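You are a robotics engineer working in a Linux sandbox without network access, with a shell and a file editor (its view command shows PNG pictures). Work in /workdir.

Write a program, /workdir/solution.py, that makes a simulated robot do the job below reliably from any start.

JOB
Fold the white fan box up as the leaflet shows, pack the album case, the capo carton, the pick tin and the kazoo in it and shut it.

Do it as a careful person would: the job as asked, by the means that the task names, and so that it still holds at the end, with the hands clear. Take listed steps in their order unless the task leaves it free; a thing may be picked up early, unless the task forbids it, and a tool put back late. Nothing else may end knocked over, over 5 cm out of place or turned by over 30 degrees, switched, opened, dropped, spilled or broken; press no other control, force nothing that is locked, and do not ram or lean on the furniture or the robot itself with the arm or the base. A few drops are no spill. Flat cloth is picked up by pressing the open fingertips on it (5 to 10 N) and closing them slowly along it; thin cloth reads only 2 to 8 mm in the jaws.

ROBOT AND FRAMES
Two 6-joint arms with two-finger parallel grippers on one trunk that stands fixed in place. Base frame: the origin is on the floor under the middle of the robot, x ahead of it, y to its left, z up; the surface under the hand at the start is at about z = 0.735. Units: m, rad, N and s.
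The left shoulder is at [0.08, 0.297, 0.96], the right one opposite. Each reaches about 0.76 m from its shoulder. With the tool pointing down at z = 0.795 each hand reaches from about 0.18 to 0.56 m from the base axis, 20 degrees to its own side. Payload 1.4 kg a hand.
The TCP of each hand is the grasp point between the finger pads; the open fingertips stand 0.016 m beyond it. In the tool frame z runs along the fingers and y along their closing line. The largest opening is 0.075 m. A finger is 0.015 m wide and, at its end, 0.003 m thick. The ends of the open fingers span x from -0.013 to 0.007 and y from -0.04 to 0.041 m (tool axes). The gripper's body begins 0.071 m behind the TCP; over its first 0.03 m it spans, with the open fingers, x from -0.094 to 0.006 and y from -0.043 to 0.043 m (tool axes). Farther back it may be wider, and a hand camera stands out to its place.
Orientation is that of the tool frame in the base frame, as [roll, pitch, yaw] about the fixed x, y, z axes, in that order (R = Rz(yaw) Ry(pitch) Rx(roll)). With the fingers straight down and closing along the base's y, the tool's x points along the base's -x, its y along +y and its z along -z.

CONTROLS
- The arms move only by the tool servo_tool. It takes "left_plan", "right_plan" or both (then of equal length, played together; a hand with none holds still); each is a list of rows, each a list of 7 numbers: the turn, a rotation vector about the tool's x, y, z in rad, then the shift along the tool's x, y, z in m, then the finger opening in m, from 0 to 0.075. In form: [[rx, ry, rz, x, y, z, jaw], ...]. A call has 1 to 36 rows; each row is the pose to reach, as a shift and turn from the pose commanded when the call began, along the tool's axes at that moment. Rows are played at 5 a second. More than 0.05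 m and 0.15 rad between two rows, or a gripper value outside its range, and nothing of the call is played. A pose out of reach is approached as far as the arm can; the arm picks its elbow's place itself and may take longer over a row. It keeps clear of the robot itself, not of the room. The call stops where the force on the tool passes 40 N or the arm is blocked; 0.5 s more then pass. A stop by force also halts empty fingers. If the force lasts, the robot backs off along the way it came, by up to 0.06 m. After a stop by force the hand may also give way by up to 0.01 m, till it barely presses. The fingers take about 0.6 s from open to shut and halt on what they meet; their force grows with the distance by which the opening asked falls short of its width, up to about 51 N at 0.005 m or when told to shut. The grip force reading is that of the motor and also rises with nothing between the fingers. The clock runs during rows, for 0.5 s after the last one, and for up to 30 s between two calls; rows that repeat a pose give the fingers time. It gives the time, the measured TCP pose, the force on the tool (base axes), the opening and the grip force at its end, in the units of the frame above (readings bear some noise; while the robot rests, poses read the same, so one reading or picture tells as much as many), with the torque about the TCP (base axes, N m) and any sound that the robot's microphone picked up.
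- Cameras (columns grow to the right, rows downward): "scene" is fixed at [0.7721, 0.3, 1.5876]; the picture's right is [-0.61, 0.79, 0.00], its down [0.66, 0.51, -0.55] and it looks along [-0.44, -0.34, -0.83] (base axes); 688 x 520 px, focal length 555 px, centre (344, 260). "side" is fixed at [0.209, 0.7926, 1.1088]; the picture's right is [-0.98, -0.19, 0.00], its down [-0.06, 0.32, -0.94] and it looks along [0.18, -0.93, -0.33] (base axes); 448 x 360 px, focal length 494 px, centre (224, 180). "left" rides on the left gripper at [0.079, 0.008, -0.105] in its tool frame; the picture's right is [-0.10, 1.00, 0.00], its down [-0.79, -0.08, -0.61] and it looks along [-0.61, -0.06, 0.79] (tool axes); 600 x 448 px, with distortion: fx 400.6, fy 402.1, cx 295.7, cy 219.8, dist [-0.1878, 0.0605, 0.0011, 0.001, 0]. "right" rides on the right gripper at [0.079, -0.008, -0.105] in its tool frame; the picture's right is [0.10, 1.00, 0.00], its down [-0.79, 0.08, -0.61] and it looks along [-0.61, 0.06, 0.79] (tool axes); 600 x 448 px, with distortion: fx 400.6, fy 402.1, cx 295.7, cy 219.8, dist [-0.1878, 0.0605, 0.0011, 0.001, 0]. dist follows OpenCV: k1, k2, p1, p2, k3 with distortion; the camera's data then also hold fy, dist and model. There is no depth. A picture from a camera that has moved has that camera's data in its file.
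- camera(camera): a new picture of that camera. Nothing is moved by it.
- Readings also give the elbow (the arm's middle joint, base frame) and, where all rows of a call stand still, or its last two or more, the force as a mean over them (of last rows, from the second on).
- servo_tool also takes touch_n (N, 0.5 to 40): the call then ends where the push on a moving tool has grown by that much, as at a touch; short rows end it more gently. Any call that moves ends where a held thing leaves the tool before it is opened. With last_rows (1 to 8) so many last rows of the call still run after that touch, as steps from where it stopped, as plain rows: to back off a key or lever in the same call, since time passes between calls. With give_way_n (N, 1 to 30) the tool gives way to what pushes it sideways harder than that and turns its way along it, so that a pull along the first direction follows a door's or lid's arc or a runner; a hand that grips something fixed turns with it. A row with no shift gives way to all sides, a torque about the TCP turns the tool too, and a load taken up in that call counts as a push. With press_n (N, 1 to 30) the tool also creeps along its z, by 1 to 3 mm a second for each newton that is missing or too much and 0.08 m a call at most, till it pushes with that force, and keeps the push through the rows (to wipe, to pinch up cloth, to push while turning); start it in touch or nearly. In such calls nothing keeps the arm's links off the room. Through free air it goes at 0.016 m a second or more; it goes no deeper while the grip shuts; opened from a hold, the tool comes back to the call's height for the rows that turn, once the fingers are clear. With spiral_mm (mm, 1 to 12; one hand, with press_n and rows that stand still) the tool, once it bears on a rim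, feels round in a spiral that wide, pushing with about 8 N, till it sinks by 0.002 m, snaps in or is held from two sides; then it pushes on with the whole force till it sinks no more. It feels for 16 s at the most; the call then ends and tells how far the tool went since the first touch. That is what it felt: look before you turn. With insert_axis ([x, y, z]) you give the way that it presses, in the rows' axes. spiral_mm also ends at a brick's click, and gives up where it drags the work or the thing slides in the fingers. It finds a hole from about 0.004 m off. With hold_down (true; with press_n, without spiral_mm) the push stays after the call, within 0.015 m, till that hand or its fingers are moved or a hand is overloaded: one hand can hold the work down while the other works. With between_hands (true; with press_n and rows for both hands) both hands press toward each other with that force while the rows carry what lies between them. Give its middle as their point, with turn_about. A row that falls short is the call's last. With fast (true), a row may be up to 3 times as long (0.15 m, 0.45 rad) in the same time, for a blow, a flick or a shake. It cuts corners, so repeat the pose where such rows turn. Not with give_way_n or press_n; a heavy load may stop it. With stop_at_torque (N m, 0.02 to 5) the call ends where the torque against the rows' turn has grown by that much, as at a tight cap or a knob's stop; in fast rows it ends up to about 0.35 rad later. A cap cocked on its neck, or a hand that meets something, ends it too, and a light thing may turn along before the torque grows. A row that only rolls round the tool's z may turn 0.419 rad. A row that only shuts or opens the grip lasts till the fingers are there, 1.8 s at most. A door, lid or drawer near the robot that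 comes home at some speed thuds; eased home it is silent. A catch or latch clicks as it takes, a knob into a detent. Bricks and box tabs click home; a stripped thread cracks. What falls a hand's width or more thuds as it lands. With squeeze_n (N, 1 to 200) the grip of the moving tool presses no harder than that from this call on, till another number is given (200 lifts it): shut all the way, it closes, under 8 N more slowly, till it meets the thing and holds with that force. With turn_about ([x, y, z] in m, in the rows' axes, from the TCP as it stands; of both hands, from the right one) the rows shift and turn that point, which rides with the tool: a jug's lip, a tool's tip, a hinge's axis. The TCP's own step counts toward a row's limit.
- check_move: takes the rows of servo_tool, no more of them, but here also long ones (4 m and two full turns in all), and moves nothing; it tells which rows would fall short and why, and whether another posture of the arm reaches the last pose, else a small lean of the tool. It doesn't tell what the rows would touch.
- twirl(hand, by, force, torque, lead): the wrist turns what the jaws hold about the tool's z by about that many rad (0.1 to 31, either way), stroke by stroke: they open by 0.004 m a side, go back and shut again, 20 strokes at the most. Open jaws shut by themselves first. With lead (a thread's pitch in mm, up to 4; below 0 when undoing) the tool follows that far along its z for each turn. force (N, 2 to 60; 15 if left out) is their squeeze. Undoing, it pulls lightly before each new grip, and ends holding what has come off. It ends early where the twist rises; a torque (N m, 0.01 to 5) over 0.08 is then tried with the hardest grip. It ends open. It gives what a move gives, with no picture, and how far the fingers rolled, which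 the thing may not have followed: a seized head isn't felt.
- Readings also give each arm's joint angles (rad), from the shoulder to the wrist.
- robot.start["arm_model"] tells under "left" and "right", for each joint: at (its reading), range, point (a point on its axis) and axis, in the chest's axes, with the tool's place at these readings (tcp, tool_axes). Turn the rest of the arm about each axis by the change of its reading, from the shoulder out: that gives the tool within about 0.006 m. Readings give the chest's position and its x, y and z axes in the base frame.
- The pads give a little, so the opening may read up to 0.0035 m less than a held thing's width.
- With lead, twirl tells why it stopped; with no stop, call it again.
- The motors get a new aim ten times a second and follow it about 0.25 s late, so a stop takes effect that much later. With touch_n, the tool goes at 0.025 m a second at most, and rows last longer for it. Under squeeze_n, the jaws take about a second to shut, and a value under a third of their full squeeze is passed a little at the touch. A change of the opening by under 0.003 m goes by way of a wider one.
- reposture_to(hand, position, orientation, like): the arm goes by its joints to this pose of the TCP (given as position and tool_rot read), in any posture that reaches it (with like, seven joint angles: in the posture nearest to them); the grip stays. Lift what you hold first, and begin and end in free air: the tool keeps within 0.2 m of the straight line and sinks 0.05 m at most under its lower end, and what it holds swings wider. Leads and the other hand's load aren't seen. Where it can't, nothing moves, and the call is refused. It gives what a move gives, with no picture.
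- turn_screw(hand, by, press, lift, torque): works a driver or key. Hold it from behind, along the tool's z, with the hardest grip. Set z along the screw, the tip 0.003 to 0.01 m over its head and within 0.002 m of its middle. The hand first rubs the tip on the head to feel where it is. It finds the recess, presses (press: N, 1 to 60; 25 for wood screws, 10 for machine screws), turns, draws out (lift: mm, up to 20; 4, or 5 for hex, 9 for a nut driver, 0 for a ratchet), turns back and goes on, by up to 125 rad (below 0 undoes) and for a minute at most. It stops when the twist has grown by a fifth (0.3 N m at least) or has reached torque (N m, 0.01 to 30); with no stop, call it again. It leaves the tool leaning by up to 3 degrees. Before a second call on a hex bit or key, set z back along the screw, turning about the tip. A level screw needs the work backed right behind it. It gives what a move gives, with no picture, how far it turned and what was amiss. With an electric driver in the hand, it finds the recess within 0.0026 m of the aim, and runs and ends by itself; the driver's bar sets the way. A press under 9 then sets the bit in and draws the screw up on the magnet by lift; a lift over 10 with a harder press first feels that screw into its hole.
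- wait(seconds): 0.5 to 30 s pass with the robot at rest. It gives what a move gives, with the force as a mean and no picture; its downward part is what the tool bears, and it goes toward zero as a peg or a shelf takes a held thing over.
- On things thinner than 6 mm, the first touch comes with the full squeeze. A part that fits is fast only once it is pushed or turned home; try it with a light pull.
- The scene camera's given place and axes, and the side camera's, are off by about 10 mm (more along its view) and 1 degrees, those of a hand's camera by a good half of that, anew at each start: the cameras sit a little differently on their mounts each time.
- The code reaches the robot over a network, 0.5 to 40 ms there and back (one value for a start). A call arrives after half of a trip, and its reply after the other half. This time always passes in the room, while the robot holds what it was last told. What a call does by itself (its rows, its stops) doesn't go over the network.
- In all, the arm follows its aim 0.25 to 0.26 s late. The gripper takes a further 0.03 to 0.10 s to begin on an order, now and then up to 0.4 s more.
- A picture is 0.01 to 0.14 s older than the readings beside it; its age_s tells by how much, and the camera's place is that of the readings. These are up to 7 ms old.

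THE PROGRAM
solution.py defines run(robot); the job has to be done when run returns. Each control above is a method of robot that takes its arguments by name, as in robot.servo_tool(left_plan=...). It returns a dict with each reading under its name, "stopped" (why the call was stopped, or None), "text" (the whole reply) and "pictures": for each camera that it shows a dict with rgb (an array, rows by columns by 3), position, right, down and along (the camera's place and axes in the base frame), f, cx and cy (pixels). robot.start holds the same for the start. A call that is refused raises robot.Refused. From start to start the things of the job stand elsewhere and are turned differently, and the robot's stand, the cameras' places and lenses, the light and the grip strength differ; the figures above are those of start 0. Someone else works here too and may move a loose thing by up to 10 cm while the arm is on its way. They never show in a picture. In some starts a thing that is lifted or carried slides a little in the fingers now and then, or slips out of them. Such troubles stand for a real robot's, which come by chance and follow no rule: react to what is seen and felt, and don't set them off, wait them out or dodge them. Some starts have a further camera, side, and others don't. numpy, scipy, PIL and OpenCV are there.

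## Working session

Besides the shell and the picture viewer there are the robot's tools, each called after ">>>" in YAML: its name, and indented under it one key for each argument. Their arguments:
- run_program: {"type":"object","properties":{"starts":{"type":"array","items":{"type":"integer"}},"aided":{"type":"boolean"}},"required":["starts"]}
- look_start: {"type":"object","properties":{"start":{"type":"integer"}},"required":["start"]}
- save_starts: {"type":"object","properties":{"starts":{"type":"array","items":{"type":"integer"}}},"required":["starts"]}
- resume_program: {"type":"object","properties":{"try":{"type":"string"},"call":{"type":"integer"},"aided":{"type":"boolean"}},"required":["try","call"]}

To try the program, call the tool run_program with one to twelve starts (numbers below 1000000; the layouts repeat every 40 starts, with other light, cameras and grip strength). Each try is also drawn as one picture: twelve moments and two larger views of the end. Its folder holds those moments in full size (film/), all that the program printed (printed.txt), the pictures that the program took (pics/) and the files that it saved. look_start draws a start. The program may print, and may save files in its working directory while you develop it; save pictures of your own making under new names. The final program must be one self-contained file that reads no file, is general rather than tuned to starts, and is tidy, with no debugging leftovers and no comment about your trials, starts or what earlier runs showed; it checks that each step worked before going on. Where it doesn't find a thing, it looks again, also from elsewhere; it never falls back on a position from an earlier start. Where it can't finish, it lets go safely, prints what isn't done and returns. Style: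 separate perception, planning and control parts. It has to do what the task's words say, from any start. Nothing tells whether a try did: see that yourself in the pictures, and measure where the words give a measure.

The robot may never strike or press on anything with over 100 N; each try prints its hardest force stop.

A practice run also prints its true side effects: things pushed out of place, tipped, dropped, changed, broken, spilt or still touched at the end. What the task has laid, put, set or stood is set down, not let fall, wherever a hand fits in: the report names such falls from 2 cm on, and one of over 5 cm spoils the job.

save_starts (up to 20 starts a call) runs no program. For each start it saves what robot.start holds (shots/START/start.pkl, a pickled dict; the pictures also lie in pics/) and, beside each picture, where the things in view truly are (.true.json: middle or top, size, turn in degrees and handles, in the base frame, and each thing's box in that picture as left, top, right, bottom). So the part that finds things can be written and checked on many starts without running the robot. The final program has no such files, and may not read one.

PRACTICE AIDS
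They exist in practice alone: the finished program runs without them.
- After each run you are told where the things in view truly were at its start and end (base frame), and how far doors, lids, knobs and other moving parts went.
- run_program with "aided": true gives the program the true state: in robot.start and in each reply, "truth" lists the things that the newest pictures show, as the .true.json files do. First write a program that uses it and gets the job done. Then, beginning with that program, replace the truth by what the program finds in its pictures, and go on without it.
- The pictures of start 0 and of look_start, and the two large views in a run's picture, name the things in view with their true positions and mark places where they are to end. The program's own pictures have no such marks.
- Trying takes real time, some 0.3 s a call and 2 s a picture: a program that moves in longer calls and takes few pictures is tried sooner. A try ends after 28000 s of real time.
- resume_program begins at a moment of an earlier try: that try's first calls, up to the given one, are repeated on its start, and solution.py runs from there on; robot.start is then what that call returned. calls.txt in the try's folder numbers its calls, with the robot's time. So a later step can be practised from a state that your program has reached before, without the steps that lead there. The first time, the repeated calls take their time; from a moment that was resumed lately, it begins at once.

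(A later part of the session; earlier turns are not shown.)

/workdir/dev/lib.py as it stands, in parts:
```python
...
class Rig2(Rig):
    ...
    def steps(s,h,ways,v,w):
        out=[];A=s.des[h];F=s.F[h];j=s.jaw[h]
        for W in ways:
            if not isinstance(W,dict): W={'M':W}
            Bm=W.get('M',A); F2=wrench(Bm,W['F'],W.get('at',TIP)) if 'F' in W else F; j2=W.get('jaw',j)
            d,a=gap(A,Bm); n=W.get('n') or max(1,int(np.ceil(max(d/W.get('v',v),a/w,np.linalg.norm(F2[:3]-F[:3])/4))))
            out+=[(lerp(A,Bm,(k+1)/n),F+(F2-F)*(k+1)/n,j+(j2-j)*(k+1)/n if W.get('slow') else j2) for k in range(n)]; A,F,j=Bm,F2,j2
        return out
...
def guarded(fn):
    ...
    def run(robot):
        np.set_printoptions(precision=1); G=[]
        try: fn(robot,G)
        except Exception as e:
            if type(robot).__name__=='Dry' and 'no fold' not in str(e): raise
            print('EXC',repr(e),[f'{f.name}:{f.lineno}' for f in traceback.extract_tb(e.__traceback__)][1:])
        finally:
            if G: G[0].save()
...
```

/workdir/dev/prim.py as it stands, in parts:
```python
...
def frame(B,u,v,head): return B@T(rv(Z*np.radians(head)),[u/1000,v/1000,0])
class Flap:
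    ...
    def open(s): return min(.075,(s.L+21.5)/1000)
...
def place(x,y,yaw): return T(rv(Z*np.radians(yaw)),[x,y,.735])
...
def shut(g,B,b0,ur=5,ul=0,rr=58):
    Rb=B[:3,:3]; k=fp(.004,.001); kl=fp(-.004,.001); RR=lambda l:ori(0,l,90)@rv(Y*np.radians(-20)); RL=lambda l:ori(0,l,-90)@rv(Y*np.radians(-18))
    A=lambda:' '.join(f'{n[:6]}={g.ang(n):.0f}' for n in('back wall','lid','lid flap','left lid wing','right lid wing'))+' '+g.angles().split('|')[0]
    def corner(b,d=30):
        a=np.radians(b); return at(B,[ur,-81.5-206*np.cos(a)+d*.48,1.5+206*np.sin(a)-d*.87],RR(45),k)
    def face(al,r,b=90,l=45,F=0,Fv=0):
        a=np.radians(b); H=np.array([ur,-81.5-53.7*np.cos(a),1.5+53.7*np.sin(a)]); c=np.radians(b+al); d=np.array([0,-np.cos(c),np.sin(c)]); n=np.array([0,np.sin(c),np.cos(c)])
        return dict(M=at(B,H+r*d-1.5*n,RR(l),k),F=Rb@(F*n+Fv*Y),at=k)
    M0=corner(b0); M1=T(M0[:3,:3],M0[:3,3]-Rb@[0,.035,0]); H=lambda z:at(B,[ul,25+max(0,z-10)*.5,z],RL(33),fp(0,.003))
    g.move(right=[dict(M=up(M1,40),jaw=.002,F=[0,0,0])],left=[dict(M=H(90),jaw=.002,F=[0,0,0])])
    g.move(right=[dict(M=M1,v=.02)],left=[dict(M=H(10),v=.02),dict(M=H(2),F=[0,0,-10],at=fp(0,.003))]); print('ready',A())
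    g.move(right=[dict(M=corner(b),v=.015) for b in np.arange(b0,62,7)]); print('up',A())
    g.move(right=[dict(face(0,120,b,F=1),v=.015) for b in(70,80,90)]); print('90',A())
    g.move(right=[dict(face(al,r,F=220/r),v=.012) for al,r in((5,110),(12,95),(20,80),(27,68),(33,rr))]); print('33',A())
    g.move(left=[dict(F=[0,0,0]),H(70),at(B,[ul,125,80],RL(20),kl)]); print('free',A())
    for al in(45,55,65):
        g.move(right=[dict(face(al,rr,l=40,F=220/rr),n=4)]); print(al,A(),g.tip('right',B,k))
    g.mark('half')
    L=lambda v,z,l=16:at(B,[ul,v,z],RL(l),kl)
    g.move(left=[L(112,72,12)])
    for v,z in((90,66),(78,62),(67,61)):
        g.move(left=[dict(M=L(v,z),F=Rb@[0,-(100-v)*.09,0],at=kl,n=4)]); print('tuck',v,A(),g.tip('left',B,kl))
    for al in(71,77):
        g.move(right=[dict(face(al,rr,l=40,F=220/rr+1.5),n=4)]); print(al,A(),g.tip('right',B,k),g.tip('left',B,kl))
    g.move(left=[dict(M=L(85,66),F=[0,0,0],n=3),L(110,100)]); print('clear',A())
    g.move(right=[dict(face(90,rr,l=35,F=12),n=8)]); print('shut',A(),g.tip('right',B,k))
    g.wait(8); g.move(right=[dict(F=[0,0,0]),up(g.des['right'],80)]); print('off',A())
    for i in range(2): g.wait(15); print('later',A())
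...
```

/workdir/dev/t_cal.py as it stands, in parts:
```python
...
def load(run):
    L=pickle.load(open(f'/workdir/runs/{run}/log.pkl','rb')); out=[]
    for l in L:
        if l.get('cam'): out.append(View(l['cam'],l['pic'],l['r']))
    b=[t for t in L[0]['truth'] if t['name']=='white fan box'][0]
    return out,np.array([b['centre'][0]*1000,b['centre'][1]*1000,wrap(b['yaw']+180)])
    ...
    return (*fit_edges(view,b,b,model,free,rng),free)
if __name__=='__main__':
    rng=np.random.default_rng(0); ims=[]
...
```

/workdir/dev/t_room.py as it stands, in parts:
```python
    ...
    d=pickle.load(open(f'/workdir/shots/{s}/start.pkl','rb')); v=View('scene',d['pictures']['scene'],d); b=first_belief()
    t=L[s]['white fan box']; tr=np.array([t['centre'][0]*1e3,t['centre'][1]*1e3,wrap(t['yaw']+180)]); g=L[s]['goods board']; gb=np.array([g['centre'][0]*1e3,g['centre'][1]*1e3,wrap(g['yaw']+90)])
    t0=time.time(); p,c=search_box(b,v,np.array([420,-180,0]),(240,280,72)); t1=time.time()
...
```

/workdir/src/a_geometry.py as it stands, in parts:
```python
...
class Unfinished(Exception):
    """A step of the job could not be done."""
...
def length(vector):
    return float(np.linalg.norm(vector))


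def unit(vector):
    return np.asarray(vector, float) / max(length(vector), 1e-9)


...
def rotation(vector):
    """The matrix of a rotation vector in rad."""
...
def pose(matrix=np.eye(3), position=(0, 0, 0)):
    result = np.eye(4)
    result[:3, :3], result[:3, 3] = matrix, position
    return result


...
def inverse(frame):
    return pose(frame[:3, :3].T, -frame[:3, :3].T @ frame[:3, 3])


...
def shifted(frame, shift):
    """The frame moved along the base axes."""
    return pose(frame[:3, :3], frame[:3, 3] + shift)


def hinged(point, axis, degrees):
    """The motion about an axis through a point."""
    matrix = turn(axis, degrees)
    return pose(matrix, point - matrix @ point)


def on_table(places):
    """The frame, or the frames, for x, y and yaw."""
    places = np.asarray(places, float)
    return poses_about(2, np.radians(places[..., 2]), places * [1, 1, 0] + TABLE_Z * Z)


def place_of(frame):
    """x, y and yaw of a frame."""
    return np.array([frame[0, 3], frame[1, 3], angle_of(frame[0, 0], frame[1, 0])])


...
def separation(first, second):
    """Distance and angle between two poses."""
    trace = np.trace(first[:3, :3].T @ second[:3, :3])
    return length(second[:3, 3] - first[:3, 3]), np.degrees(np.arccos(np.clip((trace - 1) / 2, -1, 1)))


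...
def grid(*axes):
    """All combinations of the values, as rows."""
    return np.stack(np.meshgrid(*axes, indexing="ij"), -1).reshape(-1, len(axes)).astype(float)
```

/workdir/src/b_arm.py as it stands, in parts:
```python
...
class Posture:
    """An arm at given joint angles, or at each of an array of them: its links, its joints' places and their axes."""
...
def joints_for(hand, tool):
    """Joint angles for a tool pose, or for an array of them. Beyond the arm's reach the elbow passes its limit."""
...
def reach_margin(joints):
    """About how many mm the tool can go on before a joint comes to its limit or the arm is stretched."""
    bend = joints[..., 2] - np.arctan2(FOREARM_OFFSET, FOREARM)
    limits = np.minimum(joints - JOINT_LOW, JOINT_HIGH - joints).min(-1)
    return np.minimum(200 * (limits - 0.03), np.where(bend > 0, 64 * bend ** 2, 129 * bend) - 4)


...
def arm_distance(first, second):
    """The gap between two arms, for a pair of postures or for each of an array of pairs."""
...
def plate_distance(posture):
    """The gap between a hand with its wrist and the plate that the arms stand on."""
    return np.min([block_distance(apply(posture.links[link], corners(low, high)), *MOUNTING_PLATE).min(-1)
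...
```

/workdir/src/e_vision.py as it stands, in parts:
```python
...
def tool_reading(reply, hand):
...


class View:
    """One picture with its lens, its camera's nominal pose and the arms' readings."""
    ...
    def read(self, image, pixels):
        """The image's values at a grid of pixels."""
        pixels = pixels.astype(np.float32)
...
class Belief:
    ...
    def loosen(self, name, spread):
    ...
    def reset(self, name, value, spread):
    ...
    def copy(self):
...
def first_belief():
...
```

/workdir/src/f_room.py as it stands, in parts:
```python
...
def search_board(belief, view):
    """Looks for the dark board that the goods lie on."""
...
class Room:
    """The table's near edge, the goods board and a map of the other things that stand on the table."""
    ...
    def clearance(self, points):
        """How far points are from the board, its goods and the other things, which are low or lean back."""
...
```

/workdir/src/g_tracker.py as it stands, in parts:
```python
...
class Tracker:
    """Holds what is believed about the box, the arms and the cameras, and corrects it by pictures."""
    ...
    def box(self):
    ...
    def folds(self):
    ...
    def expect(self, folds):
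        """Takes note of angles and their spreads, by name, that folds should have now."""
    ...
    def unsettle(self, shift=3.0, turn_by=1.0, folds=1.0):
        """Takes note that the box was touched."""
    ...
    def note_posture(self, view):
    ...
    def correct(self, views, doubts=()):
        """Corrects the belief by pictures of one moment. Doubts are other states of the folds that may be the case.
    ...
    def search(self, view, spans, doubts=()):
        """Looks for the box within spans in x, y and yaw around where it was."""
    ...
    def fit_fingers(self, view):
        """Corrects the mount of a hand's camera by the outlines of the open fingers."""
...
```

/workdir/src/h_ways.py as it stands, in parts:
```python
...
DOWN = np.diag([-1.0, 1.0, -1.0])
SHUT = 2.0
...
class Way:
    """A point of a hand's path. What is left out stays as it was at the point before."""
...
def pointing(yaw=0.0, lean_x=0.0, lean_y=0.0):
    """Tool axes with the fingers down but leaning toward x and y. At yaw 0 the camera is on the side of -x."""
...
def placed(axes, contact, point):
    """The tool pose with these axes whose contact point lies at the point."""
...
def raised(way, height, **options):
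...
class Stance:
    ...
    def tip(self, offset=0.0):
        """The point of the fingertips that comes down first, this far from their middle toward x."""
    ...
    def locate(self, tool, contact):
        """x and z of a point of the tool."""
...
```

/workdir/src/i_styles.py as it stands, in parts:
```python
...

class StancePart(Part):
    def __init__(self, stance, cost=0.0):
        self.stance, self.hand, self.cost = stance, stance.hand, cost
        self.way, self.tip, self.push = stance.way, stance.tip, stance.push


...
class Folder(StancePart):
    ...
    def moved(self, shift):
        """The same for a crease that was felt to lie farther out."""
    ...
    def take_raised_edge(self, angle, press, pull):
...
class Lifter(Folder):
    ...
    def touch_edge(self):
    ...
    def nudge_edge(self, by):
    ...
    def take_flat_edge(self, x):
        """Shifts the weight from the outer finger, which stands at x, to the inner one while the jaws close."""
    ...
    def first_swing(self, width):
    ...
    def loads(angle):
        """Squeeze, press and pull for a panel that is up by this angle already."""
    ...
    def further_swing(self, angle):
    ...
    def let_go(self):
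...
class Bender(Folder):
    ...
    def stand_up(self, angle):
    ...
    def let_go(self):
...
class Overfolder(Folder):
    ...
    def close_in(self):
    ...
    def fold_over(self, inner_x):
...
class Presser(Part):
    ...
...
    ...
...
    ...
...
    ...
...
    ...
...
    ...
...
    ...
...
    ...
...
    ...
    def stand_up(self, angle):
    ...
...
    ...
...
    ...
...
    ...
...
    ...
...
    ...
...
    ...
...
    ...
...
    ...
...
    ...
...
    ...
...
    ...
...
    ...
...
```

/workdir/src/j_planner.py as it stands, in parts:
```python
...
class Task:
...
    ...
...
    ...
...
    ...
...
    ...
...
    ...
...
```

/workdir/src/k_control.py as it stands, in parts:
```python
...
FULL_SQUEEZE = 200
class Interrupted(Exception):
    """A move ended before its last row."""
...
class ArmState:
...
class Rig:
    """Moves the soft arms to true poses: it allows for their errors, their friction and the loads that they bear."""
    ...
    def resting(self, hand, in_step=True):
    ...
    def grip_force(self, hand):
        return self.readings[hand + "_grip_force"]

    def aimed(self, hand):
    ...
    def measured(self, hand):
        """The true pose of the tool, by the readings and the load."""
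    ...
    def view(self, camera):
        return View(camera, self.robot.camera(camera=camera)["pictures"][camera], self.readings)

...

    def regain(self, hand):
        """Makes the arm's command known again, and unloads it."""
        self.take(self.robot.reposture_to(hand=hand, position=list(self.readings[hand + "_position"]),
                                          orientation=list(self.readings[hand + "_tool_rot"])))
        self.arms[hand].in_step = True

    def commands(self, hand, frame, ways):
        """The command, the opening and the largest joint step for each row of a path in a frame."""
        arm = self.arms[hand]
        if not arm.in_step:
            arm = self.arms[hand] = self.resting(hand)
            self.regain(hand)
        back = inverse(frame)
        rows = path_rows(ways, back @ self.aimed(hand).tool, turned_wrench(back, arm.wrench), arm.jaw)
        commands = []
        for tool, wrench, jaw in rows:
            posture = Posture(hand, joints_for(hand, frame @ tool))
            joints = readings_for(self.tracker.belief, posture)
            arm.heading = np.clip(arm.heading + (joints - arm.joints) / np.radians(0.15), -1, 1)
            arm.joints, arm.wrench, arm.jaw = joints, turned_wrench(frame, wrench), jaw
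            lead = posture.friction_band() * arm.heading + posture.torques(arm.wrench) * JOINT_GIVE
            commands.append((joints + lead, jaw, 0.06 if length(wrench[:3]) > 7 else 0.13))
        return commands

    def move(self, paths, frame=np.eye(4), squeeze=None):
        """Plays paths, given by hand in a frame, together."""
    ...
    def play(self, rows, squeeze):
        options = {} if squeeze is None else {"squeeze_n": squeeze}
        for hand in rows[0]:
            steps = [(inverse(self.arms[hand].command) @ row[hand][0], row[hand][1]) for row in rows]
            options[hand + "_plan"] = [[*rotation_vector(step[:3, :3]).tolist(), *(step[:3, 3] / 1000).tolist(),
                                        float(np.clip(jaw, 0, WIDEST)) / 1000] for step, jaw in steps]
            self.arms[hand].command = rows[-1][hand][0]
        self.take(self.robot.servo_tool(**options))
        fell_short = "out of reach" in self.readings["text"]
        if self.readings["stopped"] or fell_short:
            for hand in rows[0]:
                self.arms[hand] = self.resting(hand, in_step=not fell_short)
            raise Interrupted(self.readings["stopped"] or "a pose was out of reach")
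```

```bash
        self.hand, self.spot, self.axes, self.force, self.cost = hand, spot, axes, force, cost
        self.footing = [np.array([*spot, 0])]

    def at(self, height, force=0.0, **options):
        tip = lowest_tip(self.axes)
        return Way(placed(self.axes, tip, (*self.spot, height)), [(-force * Z, tip)], **options)

    def hover(self):
        return self.at(95, jaw=SHUT)

    def press(self):
        return [self.at(10, stride=22), self.at(2, self.force)]

    def let_go(self):
        return [self.at(2), self.hover()]

    def preview(self):
        return [self.hover(), self.press()[-1]]


SHUT_BLADE = np.vstack([finger_points(SHUT, sign, np.arange(TIP_Z, -56, -3)) for sign in (-1, 1)]) - TIP_Z * Z


class Sweeper(Part):
    """Sweeps an ear round its crease with the shut fingertips."""
    RADIUS = 46
    SWEEP = ((20, 86, 20), (45, 87, 28), (70, 85, 35), (95, 78, 35), (115, 72, 33), (135, 72, 30), (140, 72, 30))

    def __init__(self, hand, name, axes):
        self.hand, self.name, self.axes = hand, name, axes
        self.works = (PANELS[name].parent,)
        self.side, self.end = PANELS[self.works[0]].outward[0], PANELS[name].outward[1]
        overhangs = [self.overhang(angle, 80, 21) / 30 for angle in (10, 45, 80)]
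        self.cost = np.maximum(overhangs, 0.2) @ [12, 8, 2] - 4.4

    def directions(self, angle, wall):
        """Up the ear's crease, from it along the ear, and the way that the ear moves."""
        inward = np.array([-self.side * sin(wall), 0, cos(wall)])
        return (np.array([self.side * cos(wall), 0, sin(wall)]), cos(angle) * self.end * Y + sin(angle) * inward,
                cos(angle) * inward - sin(angle) * self.end * Y)

    def overhang(self, angle, wall, height):
        """How far the fingers stand out toward the ear, below its top edge."""
        up, _, onward = self.directions(angle, wall)
        blade = SHUT_BLADE @ self.axes.T
        return (blade[blade @ up < 51.5 - height] @ onward).max()

    def at(self, angle, wall, height, **options):
        up, along, onward = self.directions(angle, wall)
        point = np.array([self.side * SIDE_CREASE, self.end * EAR_CREASE, CARD / 2]) + height * up + self.RADIUS * along
        return Way(placed(self.axes, TIP_Z * Z, point - (self.overhang(angle, wall, height) + CARD / 2) * onward), **options)

    def hover(self, wall=76):
        return raised(self.at(-15, wall, 18), 70, jaw=SHUT, pushes=[])

    def get_behind(self, angle, wall):
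        behind = self.at(angle - 17, wall, 18, stride=20)
        return [raised(behind, 55), behind]

    def sweep(self, angle):
        return [self.at(*stage, stride=15) for stage in self.SWEEP if stage[0] > angle]

    def let_go(self):
        return [self.at(115, 72, 33), self.at(78, 76, 35), raised(self.at(78, 76, 35), 55)]

    def preview(self):
        return [self.hover(), self.at(-17, 76, 18), *(self.at(*stage) for stage in self.SWEEP[1::2])]


class Pincher(StancePart):
    """Pinches a standing wall or wing, to hold the box or to slide it."""

    def __init__(self, name, angle, stance, cost=0.0):
        super().__init__(stance, cost)
        self.name, self.angle, self.works = name, angle, (name,)

    def at(self, radius, angle, force=None, **options):
        return self.way(*(polar(radius, angle) + [0, CARD / 2]), angle - 90, self.tip(), force, **options)

    def hover(self):
        return self.at(90, self.angle, jaw=45, pushes=[])

    def take(self):
        return [self.at(17, self.angle, stride=22), self.at(17, self.angle + 2, jaw=0, rows=6)]

    def let_go(self):
        return [Way(pushes=[], rows=2), self.at(17, self.angle, jaw=38, rows=3), self.hover()]

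    def preview(self):
        return [self.hover(), self.take()[-1]]


class Dragger(Presser):
    """Drags the flat blank under the open fingertips."""

    def hover(self):
        return self.at(80, jaw=WIDEST)


class WallHolder(Pincher):
    """Holds the near wall while the other hand works on the front."""

    def rolled(self, angle):
        """The box is rolled about its far side, which lifts the front edge off the table."""
        return Way(hinged(SIDE_CREASE * X, Y, angle) @ self.take()[-1].tool)

    def press(self, angle, rows):
        return [self.at(17, angle, (0, -10), rows=rows)]

    def preview(self):
        return [self.hover(), replace(self.rolled(16), jaw=3), self.press(92, 1)[0]]


FRONT_REACH = 110.5


class FrontWorker(StancePart):
    """Pushes the front wall, with the inner wall that hangs on it, round its crease."""
    TILT = -35

    def behind_edge(self, v, z, force=None, **options):
        return self.way(v, z, self.TILT, self.tip(-8) - 18 * Z, force, **options)

    def at_angle(self, angle, rows=2):
        force = polar(-np.interp(angle, (20, 55), (4, 0)), angle) + polar(2.1, angle + 90)
        return self.behind_edge(*(polar(FRONT_REACH, angle) + [END_CREASE, 0]), force, rows=rows)

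    def inner_finger(self, v, z, tilt, opening, force, rows):
        return self.way(v, z, tilt, self.tip(-opening / 2), force, jaw=opening, rows=rows)


class Scooper(FrontWorker):
    """Gets under the lifted front edge and raises the front wall."""
    works = ("front wall",)

    def hover(self):
        return self.behind_edge(212, 95, jaw=SHUT, pushes=[])

    def reach_under(self):
        return [self.behind_edge(212, 25, stride=20), self.behind_edge(190, 25, (-2, 0), stride=12)]

    def raise_wall(self):
        return [self.at_angle(angle) for angle in (25, 33, 42, 52, 62)] + [
            self.inner_finger(106, 85, -32, SHUT, (-2.3, 0.6), 3), self.inner_finger(84, 84, -32, SHUT, (-3, 0), 4)]

    def let_go(self):
        return [self.inner_finger(106, 85, -32, SHUT, (-1, 0), 3), self.behind_edge(160, 90, (0, 0), rows=4),
                self.behind_edge(190, 100)]

    def preview(self):
        return [self.hover(), self.reach_under()[0], self.at_angle(42), self.raise_wall()[-1]]


class Roller(FrontWorker):
    """Rolls the inner wall over the ears and down into the box."""
    works = ("front wall",)
    ROLL = ((15, -30, 8, 0), (30, -28, 9, 0), (45, -25, 10, 1), (60, -22, 11, 2), (75, -18, 12, 3), (90, -14, 13, 3))

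    def hover(self):
        return self.behind_edge(195, 115, jaw=SHUT, pushes=[])

    def stand_up(self, angle):
        behind = self.behind_edge(*(polar(FRONT_REACH + 14, angle - 8) + [END_CREASE, 0]), stride=20)
        return [behind] + [self.at_angle(a) for a in np.arange(angle + 5, 63, 10)] + [
            self.inner_finger(106, 85, -32, 10, (-2.3, 0.6), 3), self.inner_finger(84, 84, -32, 30, (-3, 0), 4)]

    def roll(self):
        return [self.inner_finger(*(polar(27, 90 + angle) + [80, 57]), tilt, 30,
                                  polar(push, 180 + angle) + polar(drag, 90 + angle), 2)
                for angle, tilt, push, drag in self.ROLL]

    def descend(self):
        return [self.inner_finger(41, z, tilt, 46, force, 4)
                for z, tilt, force in ((52, -3, (-3, -11)), (30, 0, (1, -12)), (8, 0, (1, -14)))]

    def close(self):
        return [self.way(77.5, 12, 0, self.tip(), (0, -5), jaw=16, rows=10, gliding=True),
                Way(pushes=[], jaw=12, rows=3), Way(jaw=8.5, rows=5, gliding=True), Way(rows=3)]

    def let_go(self):
        return [Way(jaw=30, rows=3), self.way(77.5, 90, 0, self.tip())]

    def preview(self):
        return [self.hover(), self.stand_up(45)[-1], self.roll()[-1], self.descend()[-1], self.let_go()[-1]]


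class TopPresser(StancePart):
    """Presses on the top of the front wall with the shut fingertips."""
    works = ("front wall",)

    def __init__(self, stance, tilt, cost=0.0):
        super().__init__(stance, cost)
        self.tilt = tilt

    def at(self, v, z, force=None, **options):
        return self.way(v, z, self.tilt, self.tip(np.clip(-self.tilt, -4, 4)), force, **options)

    def hover(self):
        return self.at(77, 110, jaw=SHUT, pushes=[])

    def press(self, force):
        return [self.at(77, 66, stride=15), Way(rows=2), self.at(77, 56, (0, -8), rows=4), self.at(77, 56, (0, -force), rows=9)]

    def let_go(self):
        return [Way(pushes=[], rows=5), self.hover()]

    def preview(self):
        return [self.hover(), self.press(22)[-1]]


class Tilter(StancePart):
    """Pushes the tray up about the back crease, which folds the back wall while the lid stays on the table."""
    works = ("base",)
    TILT = -45

    def at(self, angle, gap=0.0, push=6.0, **options):
        lever = polar(164.5 + gap, angle) + polar(30, angle + 90)
        heading = angle_of(*lever)
        force = polar(-push, heading) + polar(1.45 * min(1, angle / 10) * (push > 0), heading + 90)
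        return self.way(*(lever + [-END_CREASE, 1.5]), self.TILT, self.tip(-4), force, **options)

    def hover(self):
        return raised(self.at(0, 22, 0), 65, jaw=SHUT, pushes=[])

    def touch(self):
        return [self.at(0, 22, 0, stride=20), Way(rows=6), self.at(0, 3, 0, rows=2), self.at(0, rows=4)]

    def tilt(self):
        return [self.at(angle, rows=2) for angle in (5, 10, 16, 23, 30, 38, 46, 54, 62, 70, 78, 86)]

    def let_go(self):
        return [self.at(angle, push=3, rows=2) for angle in (78, 70, 62, 54, 47)] + [self.at(47, 5, 0, rows=2), self.at(47, 45, 0)]

    def preview(self):
        return [self.hover(), self.at(0, 22, 0), self.at(40), self.at(86), self.let_go()[-1]]


class Leveller(StancePart):
    """Pushes the tilted tray down by the top of its front wall."""
    works = ("base",)

    def at(self, angle, height, **options):
        return self.way(*(polar(160, angle) + polar(height, angle + 90) + [-END_CREASE, 1.5]), -25, self.tip(), **options)

    def hover(self, angle=34):
        return self.at(angle, 90, jaw=SHUT, pushes=[])

    def push_down(self, angle):
        return [self.hover(angle), Way(rows=2), self.at(angle, 55, stride=10),
                *(self.at(a, 55, rows=2) for a in np.linspace(angle, 0, 8)[1:]), self.at(0, 115)]

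    def preview(self):
        return [self.hover(), self.at(20, 55), self.at(0, 55)]


class LidPusher(StancePart):
    """Pushes the lid from behind, up and over the tray."""
    works = ("back wall",)
    RADIUS = 70

    def behind(self, wall, gap=0.0, **options):
        """Behind the lid's outer edge, for a back wall at this angle."""
        return self.way(-END_CREASE - 206 * cos(wall) + 14 - gap, 206 * sin(wall) - 25, 45, self.tip(4), **options)

    def on_lid(self, lid, radius, wall=90, tilt=45, force=None, **options):
        along, onward = polar(1, 180 - wall - lid), polar(1, 90 - wall - lid)
        point = polar(53.7, 180 - wall) + [-END_CREASE, 1.5] + radius * along - 1.5 * onward
        if np.ndim(force) == 0:
            force = (force or 220 / radius) * (onward - min(0.6, cos(lid) / sin(max(lid, 1))) * along)
        return self.way(*point, tilt, self.tip(4), force, **options)

    def hover(self, wall=34):
        return raised(self.behind(wall, 45), 50, jaw=SHUT, pushes=[])

    def raise_lid(self, wall):
        return ([self.behind(angle, stride=15) for angle in np.arange(wall, 62, 7)]
                + [self.on_lid(0, 120, angle, force=1, stride=15) for angle in (70, 80, 90)]
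                + [self.on_lid(*stage, stride=12) for stage in ((5, 112), (12, 102), (20, 92), (27, 84), (35, 76))]
                + [self.lower(45)])

    def lower(self, lid, force=None):
        return self.on_lid(lid, self.RADIUS, tilt=40, force=force, rows=4)

    def press_shut(self):
        return [self.on_lid(90, self.RADIUS, tilt=35, force=14, rows=8)]

    def preview(self):
        return [self.hover(), self.behind(34, 35), self.on_lid(0, 120), self.lower(45), self.lower(55, (5, -5)),
                self.lower(79, (5.5, -12)), self.press_shut()[0]]


class Tucker(TopPresser):
    """Holds the tray down while the lid comes up, then tucks the flap in behind the front wall."""
    works = ("front wall", "back wall")

    def hold(self):
        return [self.at(79, 64, stride=15), self.at(79, 56, (0, -12))]

    def brace(self):
        return [self.at(79, 56, (-3, -12), rows=10)]

    def before_flap(self, v, z, force=None, **options):
        return self.way(v, z, -16, self.tip(-4), force, **options)

    def stand_back(self):
        return [Way(pushes=[], rows=3), self.at(95, 70), self.before_flap(108, 88)]

    def withdraw(self):
        return [self.before_flap(80, 68, (0, 0), rows=4), self.before_flap(125, 90), self.before_flap(190, 130)]

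    def preview(self):
        return [self.hover(), self.hold()[-1], self.brace()[0], self.brace()[0], self.before_flap(67, 88, (-6, -1)),
                self.before_flap(66, 66, (-6, 0)), self.withdraw()[-1]]
E
cat > src/j_planner.py <<'E'
from g_tracker import *
from i_styles import *
# ======================================================================================================================
# Planning: which hand does a step in which style, where the box must be for it, and how the hands get there
# ======================================================================================================================

AMPLE = 25.0       # mm of margin beyond which more is of no use
PLACES = grid(np.arange(270, 571, 25), np.arange(-345, -19, 25), np.arange(-40, 31, 10))
PARKED = {hand: pose(DOWN, (270, 390 * SIDE[hand], 1000)) for hand in HANDS}

WALLS_UP = {"far wall": 77, "near wall": 77}
EARS = ("near back ear", "far back ear", "far front ear", "near front ear")
EARS_IN = {**WALLS_UP, **dict.fromkeys(EARS, 84)}
FRONT_UP = {**EARS_IN, "front wall": 45, "wall top": 3, "inner wall": 3}
TRAY = {"far wall": 89, "near wall": 89, "front wall": 92, "wall top": 82, "inner wall": 96, **dict.fromkeys(EARS, 87)}
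TILTED = {**TRAY, "base": 34}
WINGS_UP = {"far wing": 90, "near wing": 90, "flap": 66}
OPEN_BOX = {**TRAY, **WINGS_UP, "back wall": 34}


@dataclass
class Task:
    """A step with the state of the folds at it. A team has a list of parts to choose from for each hand in it."""
    name: str
    folds: dict
    teams: list


def folding_task(kind, name, folds):
    alongs = {"wall": (-20, 25, -50), "wing": (-220,), "flap": (-10, 30, -40)}[name.split()[-1]]
    lean_cost = {Lifter: 0.5, Bender: 0.15, Overfolder: 0.5}[kind]
    parts = [kind(name, Stance(hand, crease_frame(name, along, folds), facing, lean), lean_cost * abs(lean) + order)
             for hand in HANDS for order, along in enumerate(alongs) for facing in (-1, 1) for lean in (0, 10, 20, -10)]
    return Task(f"{kind.__name__} {name}", folds, [[parts]])


def pressers(hand, spots, force, away):
    """Parts that hold the box down, with the hand leaning away along v from the other one."""
    return [Presser(hand, spot, pointing(yaw, lean_u, -away * lean_v), force, 0.05 * lean_u + 0.03 * abs(yaw))
            for spot in spots for yaw in (0, -30 * away) for lean_u in (5, 20) for lean_v in (20, 35)]


def ear_task(name):
    teams = []
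    for hand, spots, away in (("right", ((-20, 180), (40, 180)), 1), ("left", ((0, -150), (0, -220)), -1)):
        sweepers = [Sweeper(hand, name, pointing(yaw, lean_u, lean_v))
                    for yaw, lean_u, lean_v in grid(range(-135, 136, 45), (-10, 0, 12, 24), away * np.array([-12, 0, 12, 24]))]
        teams.append([sorted(sweepers, key=lambda part: part.cost)[:45], pressers(OTHER[hand], spots, 12, away)])
    return Task("Sweeper " + name, WALLS_UP, teams)


def wall_holders(folds):
    frame = crease_frame("near wall", -40, folds)
    return [WallHolder("near wall", folds["near wall"], Stance("right", frame, -1, lean), 0.2 * abs(lean - 33))
            for lean in (33, 25, 40)]


def front_stances(spots, leans=(18, 10, 26, 34)):
    """Stances of the left hand at the front wall, with their costs."""
    return [(lengthwise("left", u, lean), 0.3 * abs(lean - leans[0]) + 0.05 * abs(u - spots[0]))
            for u in spots for lean in leans]


def carrying_task(folds):
    pinchers = [Pincher(name, folds[name], Stance(hand, crease_frame(name, along, folds), facing, lean), 0.1 * abs(lean))
                for name in PANEL_REACH if 60 < folds.get(name, 0) < 100 and name != "flap"
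                for along in ((-25, 25) if "wall" in name else (-220,))
                for hand in HANDS for facing in (-1, 1) for lean in (0, 15, 30, -15)]
    draggers = [Dragger(hand, (0, v), pointing(yaw), 9) for hand in HANDS for v in (0, -70) for yaw in (-90, 0, 90)]
    return Task("carry", folds, [[pinchers or draggers]])


def make_tasks():
    """The tasks of each stage of the job."""
    stages = {}
    for name in WALLS_UP:
        stages[name] = [folding_task(Lifter, name, {}), folding_task(Bender, name, {})]
    for name in EARS:
        stages[name] = [ear_task(name)]
    stages["front wall"] = [Task("Scooper", EARS_IN, [
        [[Scooper(*stance) for stance in front_stances((10, -15))], wall_holders(EARS_IN)]])]
    stages["inner wall"] = [
        Task("Roller", FRONT_UP, [[[Roller(*stance) for stance in front_stances((10, -10))], wall_holders(FRONT_UP)]]),
        Task("TopPresser", TRAY, [[[TopPresser(stance, tilt, cost + 0.3 * abs(tilt))
                                    for stance, cost in front_stances((0,)) for tilt in (0, -12)]]])]
    back_holders = [Presser("right", (u, -112), pointing(yaw, lean_u, 33), 13, 0.1 * abs(lean_u - 15))
                    for u in (-5, 30) for yaw in (0, 25) for lean_u in (5, 15, 25)]
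    stages["back wall"] = [Task("Tilter", TRAY, [[[Tilter(*stance) for stance in front_stances((-40, -10))], back_holders]])]
    for name in ("near wing", "far wing", "flap"):
        kinds = (Lifter, Bender, Overfolder) if "wing" in name else (Lifter, Bender)
        stages[name] = [folding_task(kind, name, {**TILTED, **WINGS_UP}) for kind in kinds]
    stages["tray"] = [Task("Leveller", {**TILTED, **WINGS_UP}, [[[Leveller(*stance) for stance in front_stances((-30, 0))]]])]
    lid_pushers = [LidPusher(lengthwise("right", 5, lean), 0.3 * abs(lean - 20)) for lean in (20, 10, 30)]
    stages["lid"] = [Task("Tucker", OPEN_BOX, [[[Tucker(stance, -45, cost) for stance, cost in front_stances((0,))], lid_pushers]])]
    return stages


def hand_points(opening):
    return np.vstack([finger_points(opening, -1)[:4], finger_points(opening, 1)[:4],
                      *(corners(*block) for block in hand_blocks(opening))])


def gap_to_card(tools, jaws, card):
    """For each tool pose in the box frame, the gap from the gripper, above its fingers, to the card and the table."""
    gaps = []
    for tool, jaw in zip(tools, jaws):
        local, blocks = within(tool, card), hand_blocks(jaw)
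        gaps.append(min(min(block_distance(local, *block).min(), apply(tool, corners(*block))[:, 2].min() - CARD)
                        for block in blocks))
    return np.array(gaps)


class Planner:
    def __init__(self, tracker):
        self.tracker, self.room = tracker, None
        self.stages = make_tasks()
        self.previews, self.maps = {}, {}

    def preview(self, task, part):
        """A part's poses, wrenches and openings, and its gap to the parts of the box that it has to leave alone."""
        if part not in self.previews:
            tools, wrenches, jaws = path_points(part.preview())
            self.previews[part] = tools, wrenches, jaws, gap_to_card(tools, jaws, card_points(task.folds, part.works)).min()
        return self.previews[part]

    def postures(self, task, part, frames):
        """A part's true and commanded postures for each of an array of box frames."""
        tools, wrenches, _, _ = self.preview(task, part)
        posture = Posture(part.hand, joints_for(part.hand, frames[:, None] @ tools))
        torques = posture.torques(turned_wrench(frames, wrenches))
        errors = self.tracker.belief[part.hand + " joints"]
        return posture, Posture(part.hand, posture.joints - errors + torques * JOINT_GIVE), torques

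    def margins(self, task, part, frames):
        """By how many mm, up to AMPLE, a part keeps within all limits, for each of an array of box frames."""
        tools, _, jaws, gap = self.preview(task, part)
        readings = joints_for(part.hand, frames[:, None] @ tools) - self.tracker.belief[part.hand + " joints"]
        margins = np.minimum(reach_margin(readings).min(1), min(AMPLE, 3 * (gap - 3)))
        for point in part.footing:
            margins = np.minimum(margins, apply(frames, point)[:, 0] - self.room.edge)
        hopeful = margins > -15
        if hopeful.any():
            posture, commanded, torques = self.postures(task, part, frames[hopeful])
            points = apply(posture.tool, np.array([hand_points(jaw) for jaw in jaws]))
            margins[hopeful] = np.min([
                margins[hopeful], reach_margin(commanded.joints).min(1) + 5,
                np.minimum(plate_distance(posture), plate_distance(commanded)).min(1) - 10,
                (3000 - np.abs(torques[..., 3:]).max((1, 2))) / 30, 1.5 * (self.room.clearance(points).min((1, 2)) - 4)], 0)
        return margins

    @staticmethod
    def worth(margins, cost):
        """Styles are told apart by their cost only where there is room for that."""
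        return margins - cost * np.clip(margins / AMPLE, 0, 1) * 0.8

    def room_margins(self, folds, frames):
        """The same for the box itself, which has to lie on the table, clear of everything."""
        points = apply(frames, card_points(folds)[::2])
        balance = apply(frames, np.array([(0, 20, 0), (0, -170, 0)]))[..., 0].min(1) - self.room.edge - 20
        return np.min([2 * self.room.clearance(points).min(1), block_distance(points, *MOUNTING_PLATE).min(1),
                       balance, np.full(len(frames), AMPLE)], 0)

    def hopes(self, task):
        """For each of PLACES, a task's worth if the arms were never in each other's way."""
        if task.name not in self.maps:
            frames = on_table(PLACES)
            worths = self.room_margins(task.folds, frames)
            free = worths > 0
            teams = [np.min([np.max([self.worth(self.margins(task, part, frames[free]), part.cost) for part in parts], 0)
                             for parts in team], 0) for team in task.teams]
            worths[free] = np.minimum(worths[free], np.max(teams, 0))
            self.maps[task.name] = worths
        return self.maps[task.name]

    def gap_between(self, task, parts, frame):
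        """The least gap between the arms while they play two parts together."""
        both = [self.postures(task, part, frame[None])[:2] for part in parts]
        count = max(posture.joints.shape[1] for posture, _ in both)
        moments = [np.vstack([one.joints[0, np.minimum(np.arange(count), one.joints.shape[1] - 1)] for one in postures])
                   for postures in both]
        return arm_distance(*(Posture(part.hand, joints) for part, joints in zip(parts, moments))).min()

    def choose(self, task, frames, shunned=()):
        """The worth of the best parts for a task that is done at each of these box frames, and those parts."""
        options = []
        for team in task.teams:
            ranks = [sorted(((self.worth(self.margins(task, part, frames).min(), part.cost + 8 * shunned.count(part)), part)
                             for part in parts), key=lambda rank: -rank[0])[:12] for parts in team]
            options += [(min(worths), sum(worths), parts) for worths, parts in (zip(*c) for c in itertools.product(*ranks))]
        best = (-np.inf, ())
        for worth, _, parts in sorted(options, key=lambda option: option[:2], reverse=True)[:60]:
            if worth <= best[0]:
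                break
            if len(parts) == 2:
                worth = min(worth, 2 * (self.gap_between(task, parts, frames[0]) - 12))
            best = max(best, (worth, parts), key=lambda option: option[0])
        return best

    def rate(self, tasks, place):
        return min(self.choose(task, on_table([place]))[0] for task in tasks)

    def best_place(self, tasks, later, folds):
        """The worth and the place of the box, folded as it is, that is best for tasks and good for the later stages."""
        worths = np.min([self.room_margins(folds, on_table(PLACES))] + [self.hopes(task) for task in tasks], 0)
        gains, lasting = -0.005 * np.linalg.norm((PLACES - self.tracker.belief["box"]) * [1, 1, 4], axis=1), worths
        for stage in later:
            lasting = np.min([lasting] + [self.hopes(task) for task in stage], 0)
            gains += 0.2 * np.clip(lasting, 0, 15)
        best = (-np.inf, -np.inf, None)
        for index in np.argsort(-(worths + gains))[:12]:
            if worths[index] + gains[index] <= best[0]:
                break
            worth = min(worths[index], self.rate(tasks, PLACES[index]))
            best = max(best, (worth + gains[index], worth, PLACES[index]), key=lambda option: option[0])
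        return best[1:]

    def plan_carry(self, goal, folds):
        """The part that slides the box farthest toward the goal, and the places on its way."""
        task, start = carrying_task(folds), self.tracker.belief["box"]
        for share in (1.0, 0.75, 0.5, 0.25):
            places = np.linspace(start, start + share * (goal - start), 5)
            worth, parts = self.choose(task, on_table(places))
            if worth > 2:
                return parts[0], places
        return None, None

    def route(self, posture, goal, other, opening):
        """The least gap and the poses of a way by the joints that bows up as far as needed to keep clear."""
        end = joints_for(posture.hand, goal)
        count = 2 + int(np.abs(end - posture.joints).max() / 0.1)
        shares = np.linspace(0, 1, count + 1)[:, None]
        card = apply(self.tracker.box, card_points(self.tracker.folds))
        blade = ((-40, -opening / 2 - 10, -54), (6, opening / 2 + 10, TIP_Z))
        best = (-np.inf, None)
        for bow in (0, 0.08, 0.18, 0.3, 0.5):
            joints = posture.joints + shares * (end - posture.joints)
            joints[:, 1:3] -= bow * np.minimum(1, 4 * np.minimum(shares, 1 - shares)) * [0.6, 0.6]
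            way = Posture(posture.hand, joints)
            points, local = apply(way.tool, hand_points(opening)), within(way.tool, card)
            gaps = np.array([
                plate_distance(way), arm_distance(way, other), self.room.clearance(points).min(1) if self.room else 99 + 0 * joints[:, 0],
                points[..., 2].min(1) - TABLE_Z - 25, reach_margin(joints) + 25,
                np.min([block_distance(local, *block).min(1) for block in hand_blocks(opening) + [blade]], 0)])
            gap = (gaps - np.minimum(gaps[:, [0, -1]].min(1) - 2, 30)[:, None]).min()
            if gap > best[0] + 2:
                best = (gap, way.tool[1:])
            if gap >= 0:
                break
        return best
E
cat > dev/t_plan.py <<'E'
import sys,pickle,time; sys.path[:0]=['/workdir/src','/workdir/dev']
from j_planner import *
np.set_printoptions(precision=0,suppress=True,linewidth=200)
rooms=pickle.load(open('/workdir/dev/rooms.pkl','rb'))
T=Tracker(); t=time.time(); P=Planner(T); print('tasks',time.time()-t)
for s in map(int,sys.argv[1:]):
    P.room,tr=rooms[s]; P.maps={}; T.belief.reset('box',tr,[1,1,1]); out=[]; t=time.time()
    for n,tasks in P.stages.items():
        w,p=P.best_place(tasks,[],tasks[0].folds); out.append(f"{''.join(x[0] for x in n.split())}:{w:.0f}({p[0]:.0f},{p[1]:.0f},{p[2]:.0f})")
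    print(s,'edge',P.room.edge,'by %.0f'%P.room.board[1,3],'now %.0f %.0f'%tuple(P.rate(P.stages[n],tr) for n in WALLS_UP),' '.join(out),'t%.0f'%(time.time()-t),flush=True)
E
cd dev; python t_room.py >/dev/null; python t_plan.py 0 7 14 19
```

```text
tasks 0.18515753746032715
0 edge 190 by 259 now 25 -19 fw:25(345,-70,10) nw:25(395,-145,-20) nbe:25(420,-70,10) fbe:25(345,-70,0) ffe:25(345,-70,10) nfe:25(470,-70,0) fw:25(395,-145,10) iw:25(395,-70,10) bw:25(395,-70,0) nw:23(520,-20,-40) fw:25(345,-20,0) f:23(345,-70,10) t:25(370,-70,0) l:25(395,-70,0) t41
7 edge 140 by 187 now 25 -33 fw:25(320,-120,-10) nw:25(395,-295,-20) nbe:25(420,-120,10) fbe:25(320,-120,0) ffe:25(345,-120,10) nfe:25(395,-320,-30) fw:25(395,-195,-10) iw:25(395,-120,-10) bw:25(370,-120,-10) nw:21(370,-120,20) fw:25(370,-70,-10) f:23(370,-120,0) t:25(345,-120,-10) l:25(395,-120,0) t28
14 edge 240 by 65 now 23 7 fw:25(470,-295,-30) nw:25(420,-270,-40) nbe:25(470,-295,0) fbe:25(345,-245,-20) ffe:22(345,-345,0) nfe:25(470,-245,-30) fw:22(395,-320,-10) iw:25(395,-145,0) bw:24(370,-220,-10) nw:21(420,-295,-10) fw:25(495,-270,-40) f:23(470,-270,-20) t:25(420,-170,-10) l:25(395,-195,-10) t27
19 edge 340 by 92 now -9 -41 fw:25(420,-320,-10) nw:23(470,-245,-30) nbe:25(445,-320,0) fbe:22(445,-220,-20) ffe:24(395,-195,30) nfe:25(470,-295,-10) fw:24(445,-270,0) iw:25(395,-145,0) bw:25(395,-195,0) nw:21(570,-20,-40) fw:25(520,-295,-40) f:23(470,-320,-10) t:25(395,-195,0) l:25(420,-170,-10) t17
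```

```bash
cd /workdir; python - <<'E'
p='/workdir/src/k_control.py'; s=open(p).read()
a=s.index('    def regain'); b=s.index('    def commands')
s=s[:a]+'''    def reposture(self, hand, tool):
        """Goes by the joints to a pose of the readings. This unloads the arm and makes its command known."""
        self.take(self.robot.reposture_to(hand=hand, position=(tool[:3, 3] / 1000).tolist(),
                                          orientation=Rotation.from_matrix(tool[:3, :3]).as_euler("xyz").tolist()))
        self.arms[hand] = ArmState(tool, joints_for(hand, tool), self.arms[hand].jaw)

'''+s[b:]
s=s.replace('''        arm = self.arms[hand]
        if not arm.in_step:
            arm = self.arms[hand] = self.resting(hand)
            self.regain(hand)
        back = inverse(frame)
''','''        if not self.arms[hand].in_step:
            self.reposture(hand, tool_reading(self.readings, hand))
        arm, back = self.arms[hand], inverse(frame)
''')
open(p,'w').write(s)

p='/workdir/src/i_styles.py'; s=open(p).read()
s=s.replace('''class StancePart(Part):''','''class Looker(Part):
    """Points the hand's camera at a spot, from a height of the fingertips."""

    def __init__(self, hand, spot, axes, height, cost=0.0):
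        self.hand, self.cost = hand, cost
        sight, camera = axes @ [-0.61, 0, 0.79], axes @ [79, 0, -121]
        self.tool = placed(axes, TIP_Z * Z, np.array([*spot, 0]) + sight * (height + camera[2]) / sight[2] - camera)

    def hover(self):
        return Way(self.tool, [], WIDEST)

    def preview(self):
        return [self.hover()]


class StancePart(Part):''')
s=s.replace('''    def rolled(self, angle):
        """The box is rolled about its far side, which lifts the front edge off the table."""
        return Way(hinged(SIDE_CREASE * X, Y, angle) @ self.take()[-1].tool)

    def press(self, angle, rows):
        return [self.at(17, angle, (0, -10), rows=rows)]

    def preview(self):
        return [self.hover(), replace(self.rolled(16), jaw=3), self.press(92, 1)[0]]
''','''    @staticmethod
    def roll(tool):
        """Rolls the box about its far side, which lifts the front edge off the table."""
        return [Way(hinged(SIDE_CREASE * X, Y, 16) @ tool)]

    def press(self, tool, turn_by, rows):
        """Presses the wall down on the table and turns it inward."""
        return [Way(hinged(PANELS[self.name].pivot, Y, turn_by) @ tool, [(-10 * Z, self.tip())], rows=rows)]

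    def preview(self):
        tool = self.take()[-1].tool
        return [self.hover(), replace(self.roll(tool)[0], jaw=3), *self.press(tool, 12, 1)]
''')
s=s.replace('''    def __init__(self, name, angle, stance, cost=0.0):
        super().__init__(stance, cost)
        self.name, self.angle, self.works = name, angle, (name,)
''','''    def __init__(self, name, angle, stance, cost=0.0):
        super().__init__(stance, cost)
        self.name, self.angle, self.works = name, angle, (name,)

    def for_folds(self, folds):
        return type(self)(self.name, folds[self.name], self.stance)
''')
open(p,'w').write(s)

p='/workdir/src/j_planner.py'; s=open(p).read()
s=s.replace('''def make_tasks():''','''def looking_task(hand, yaw, lean_u, lean_v, v, height, folds):
    parts = [Looker(hand, (u, v + more_v), pointing(yaw + more_yaw, lean_u + 10 * more_lean, lean_v - 8 * SIDE[hand] * more_lean),
                    height + more_height, abs(u) / 25 + abs(more_v) / 20 + 2 * more_lean + more_height / 20 + abs(more_yaw) / 10)
             for u, more_v, more_lean, more_height, more_yaw in grid((-60, 0, 60), (-80, 0, 80), (0, 2), (0, 70), (-30, 0, 30))]
    return Task("look", folds, [[parts]])


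def make_tasks():''')
s=s.replace('''    def choose(self, task, frames, shunned=()):
        """The worth of the best parts for a task that is done at each of these box frames, and those parts."""
        options = []
        for team in task.teams:
            ranks = [sorted(((self.worth(self.margins(task, part, frames).min(), part.cost + 8 * shunned.count(part)), part)
                             for part in parts), key=lambda rank: -rank[0])[:12] for parts in team]
''','''    def choose(self, task, frames, extra_cost=lambda part: 0.0):
        """The worth of the best parts for a task that is done at each of these box frames, and those parts."""
        options = []
        for team in task.teams:
            ranks = [sorted(((self.worth(self.margins(task, part, frames).min(), part.cost + extra_cost(part)), part)
                             for part in parts), key=lambda rank: -rank[0])[:12] for parts in team]
''')
s=s.replace('return margins - cost * np.clip(margins / AMPLE, 0, 1) * 0.8','return np.where(margins > 0, margins * AMPLE / (AMPLE + cost), margins)')
s=s.replace("self.room.clearance(points).min(1) if self.room else 99 + 0 * joints[:, 0],","self.room.clearance(points).min(1),")
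s=s.replace('''    def plan_carry(self, goal, folds):''','''    def plan_carry(self, goal, folds, extra_cost):''').replace('self.choose(task, on_table(places))','self.choose(task, on_table(places), extra_cost)')
open(p,'w').write(s)
E
cat > src/l_worker.py <<'E'
from j_planner import *
from k_control import *
# ======================================================================================================================
# Skills: looking, getting into position and moving the box
# ======================================================================================================================

# Yaw, leans along u and v, the v looked at and the height of the views that tell how each arm truly stands.
SURVEY = {"right": ((0, 0, 0, 0, 170), (55, 0, 0, 40, 120), (90, 20, 0, -40, 100), (-50, 0, 0, -220, 130), (15, 10, 25, 0, 110)),
          "left": ((-45, 0, 0, 110, 170), (-95, 0, -10, 60, 130), (-10, 10, -30, 90, 100))}
WHOLE_TABLE = (np.array([420.0, -170.0, 0.0]), (250, 290, 80))
NEARBY = (130, 130, 32)


class Worker:
    """Joins perception, planning and control."""

    def __init__(self, robot):
        self.tracker = Tracker()
        self.rig = Rig(robot, self.tracker)
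        self.planner = Planner(self.tracker)
        self.fixed_cameras = [camera for camera in ("scene", "side") if camera in robot.start["pictures"]]
        self.doubts = ()      # other states of the folds that the last move may have left
        self.looked = set()   # cameras that have looked since the last move
        self.failed = []      # parts that didn't do what they should

    def do(self, *paths, squeeze=None):
        """Plays pairs of a part and its ways, in the box frame, together."""
        self.looked = set()
        self.rig.move({part.hand: ways for part, ways in paths}, self.tracker.box, squeeze)

    def foresee(self, folds, *doubts, shift=4.0):
        """Tells the tracker what the coming move should do to the folds, and what it may do instead."""
        self.tracker.unsettle(shift, shift / 3)
        self.tracker.expect(folds)
        self.doubts = doubts

    def await_grip(self, part, force):
        """Gives slow jaws time to come up to a force, and tells whether they did."""
        for _ in range(3):
            if self.rig.grip_force(part.hand) < force:
                self.do((part, [Way(rows=3)]))
        return self.rig.grip_force(part.hand) >= force

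    # ---- Travel

    def routes(self, goals, order):
        """The least gap and the paths when the hands go to their goals one after the other."""
        postures, gaps, paths = {hand: self.rig.aimed(hand) for hand in HANDS}, [0.0], []
        for hand in order:
            goal = goals[hand]
            arrived = Posture(hand, joints_for(hand, goal.tool))
            distance, angle = separation(postures[hand].tool, goal.tool)
            if distance > 12 or angle > 4 or abs(goal.jaw - self.rig.arms[hand].jaw) > 1:
                opening = max(goal.jaw, self.rig.arms[hand].jaw)
                gap, tools = self.planner.route(postures[hand], goal.tool, postures[OTHER[hand]], opening)
                paths.append({hand: [Way(tool, [], goal.jaw, rows=1) for tool in tools] + [Way(rows=1)]})
                gaps += [gap, arm_distance(arrived, postures[OTHER[hand]]) - 15]
                postures[hand] = arrived
        return min(gaps), paths

    def go_to(self, hovers):
        """Brings hands to ways given in the base frame, and parks the others."""
        parked = {hand: Way(PARKED[hand], jaw=self.rig.arms[hand].jaw) for hand in HANDS}
        orders = (HANDS, HANDS[::-1]) if "left" not in hovers else (HANDS[::-1], HANDS)
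        gap, paths = max((self.routes({**parked, **hovers}, order) for order in orders), key=lambda route: route[0])
        if gap < -10 and hovers:
            self.go_to({})
            gap, paths = max((self.routes({**parked, **hovers}, order) for order in orders), key=lambda route: route[0])
        for path in paths:
            self.looked = set()
            self.rig.move(path, squeeze=FULL_SQUEEZE)

    def hover(self, parts):
        self.go_to({part.hand: replace(part.hover(), tool=self.tracker.box @ part.hover().tool) for part in parts})

    def extra_cost(self, part):
        """Prefers parts that haven't failed and that begin near where the hand is."""
        joints = joints_for(part.hand, self.tracker.box @ part.hover().tool)
        return 10 * self.failed.count(part) + 1.5 * np.abs(joints - self.rig.aimed(part.hand).joints).max()

    def choose(self, task):
        return self.planner.choose(task, self.tracker.box[None], self.extra_cost)

    def get_ready(self, task):
        """Brings the best parts for a task over the box, and looks from there."""
        for _ in range(3):
            planned = self.tracker.box
            worth, parts = self.choose(task)
            if worth < 0:
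                break
            self.hover(parts)
            if self.look(*(part.hand for part in parts)):
                distance, angle = separation(planned, self.tracker.box)
                if distance < 15 and angle < 5:
                    return parts
        raise Interrupted("the box doesn't lie where the hands can work on it")

    def back_off(self):
        """Unloads the hands, lets go of what they pinch and lifts them off the box."""
        for hand in HANDS:
            tool, width = self.rig.measured(hand), self.rig.width(hand)
            if tool[2, 3] < TABLE_Z + 190:
                opening = min(WIDEST, width + 25) if self.rig.grip_force(hand) > 4 else max(width, SHUT)
                lifted = shifted(tool, 40 * Z - 40 * tool[:3, 2])
                try:
                    self.rig.move({hand: [Way(tool, [], rows=5), Way(jaw=opening, rows=4), Way(lifted, stride=15)]},
                                  squeeze=FULL_SQUEEZE)
                except Interrupted:
                    continue
        self.looked = set()
        self.tracker.unsettle(8, 3, 4)

    # ---- Looking

    def sees_box(self, *cameras):
        found = self.tracker.correct([self.rig.view(camera) for camera in cameras], self.doubts)
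        if found:
            self.doubts = ()
            self.looked |= set(cameras)
        return found

    def look(self, *cameras):
        """Looks at the box. Tells whether it was in sight, so that the hands didn't have to leave and search."""
        cameras = [camera for camera in cameras if camera not in self.looked]
        if not cameras or self.sees_box(*cameras):
            return True
        self.tracker.unsettle(8, 3, 3)
        if self.sees_box("scene", *(camera for camera in cameras if camera != "scene")):
            return True
        self.back_off()
        self.find_box(NEARBY)
        return False

    def search_views(self):
        """Pictures of the table from one place after another."""
        if self.planner.room:
            self.go_to({})
        yield from (self.rig.view(camera) for camera in self.fixed_cameras)
        for hand, y in (("right", -180), ("left", 100), ("right", -360)):
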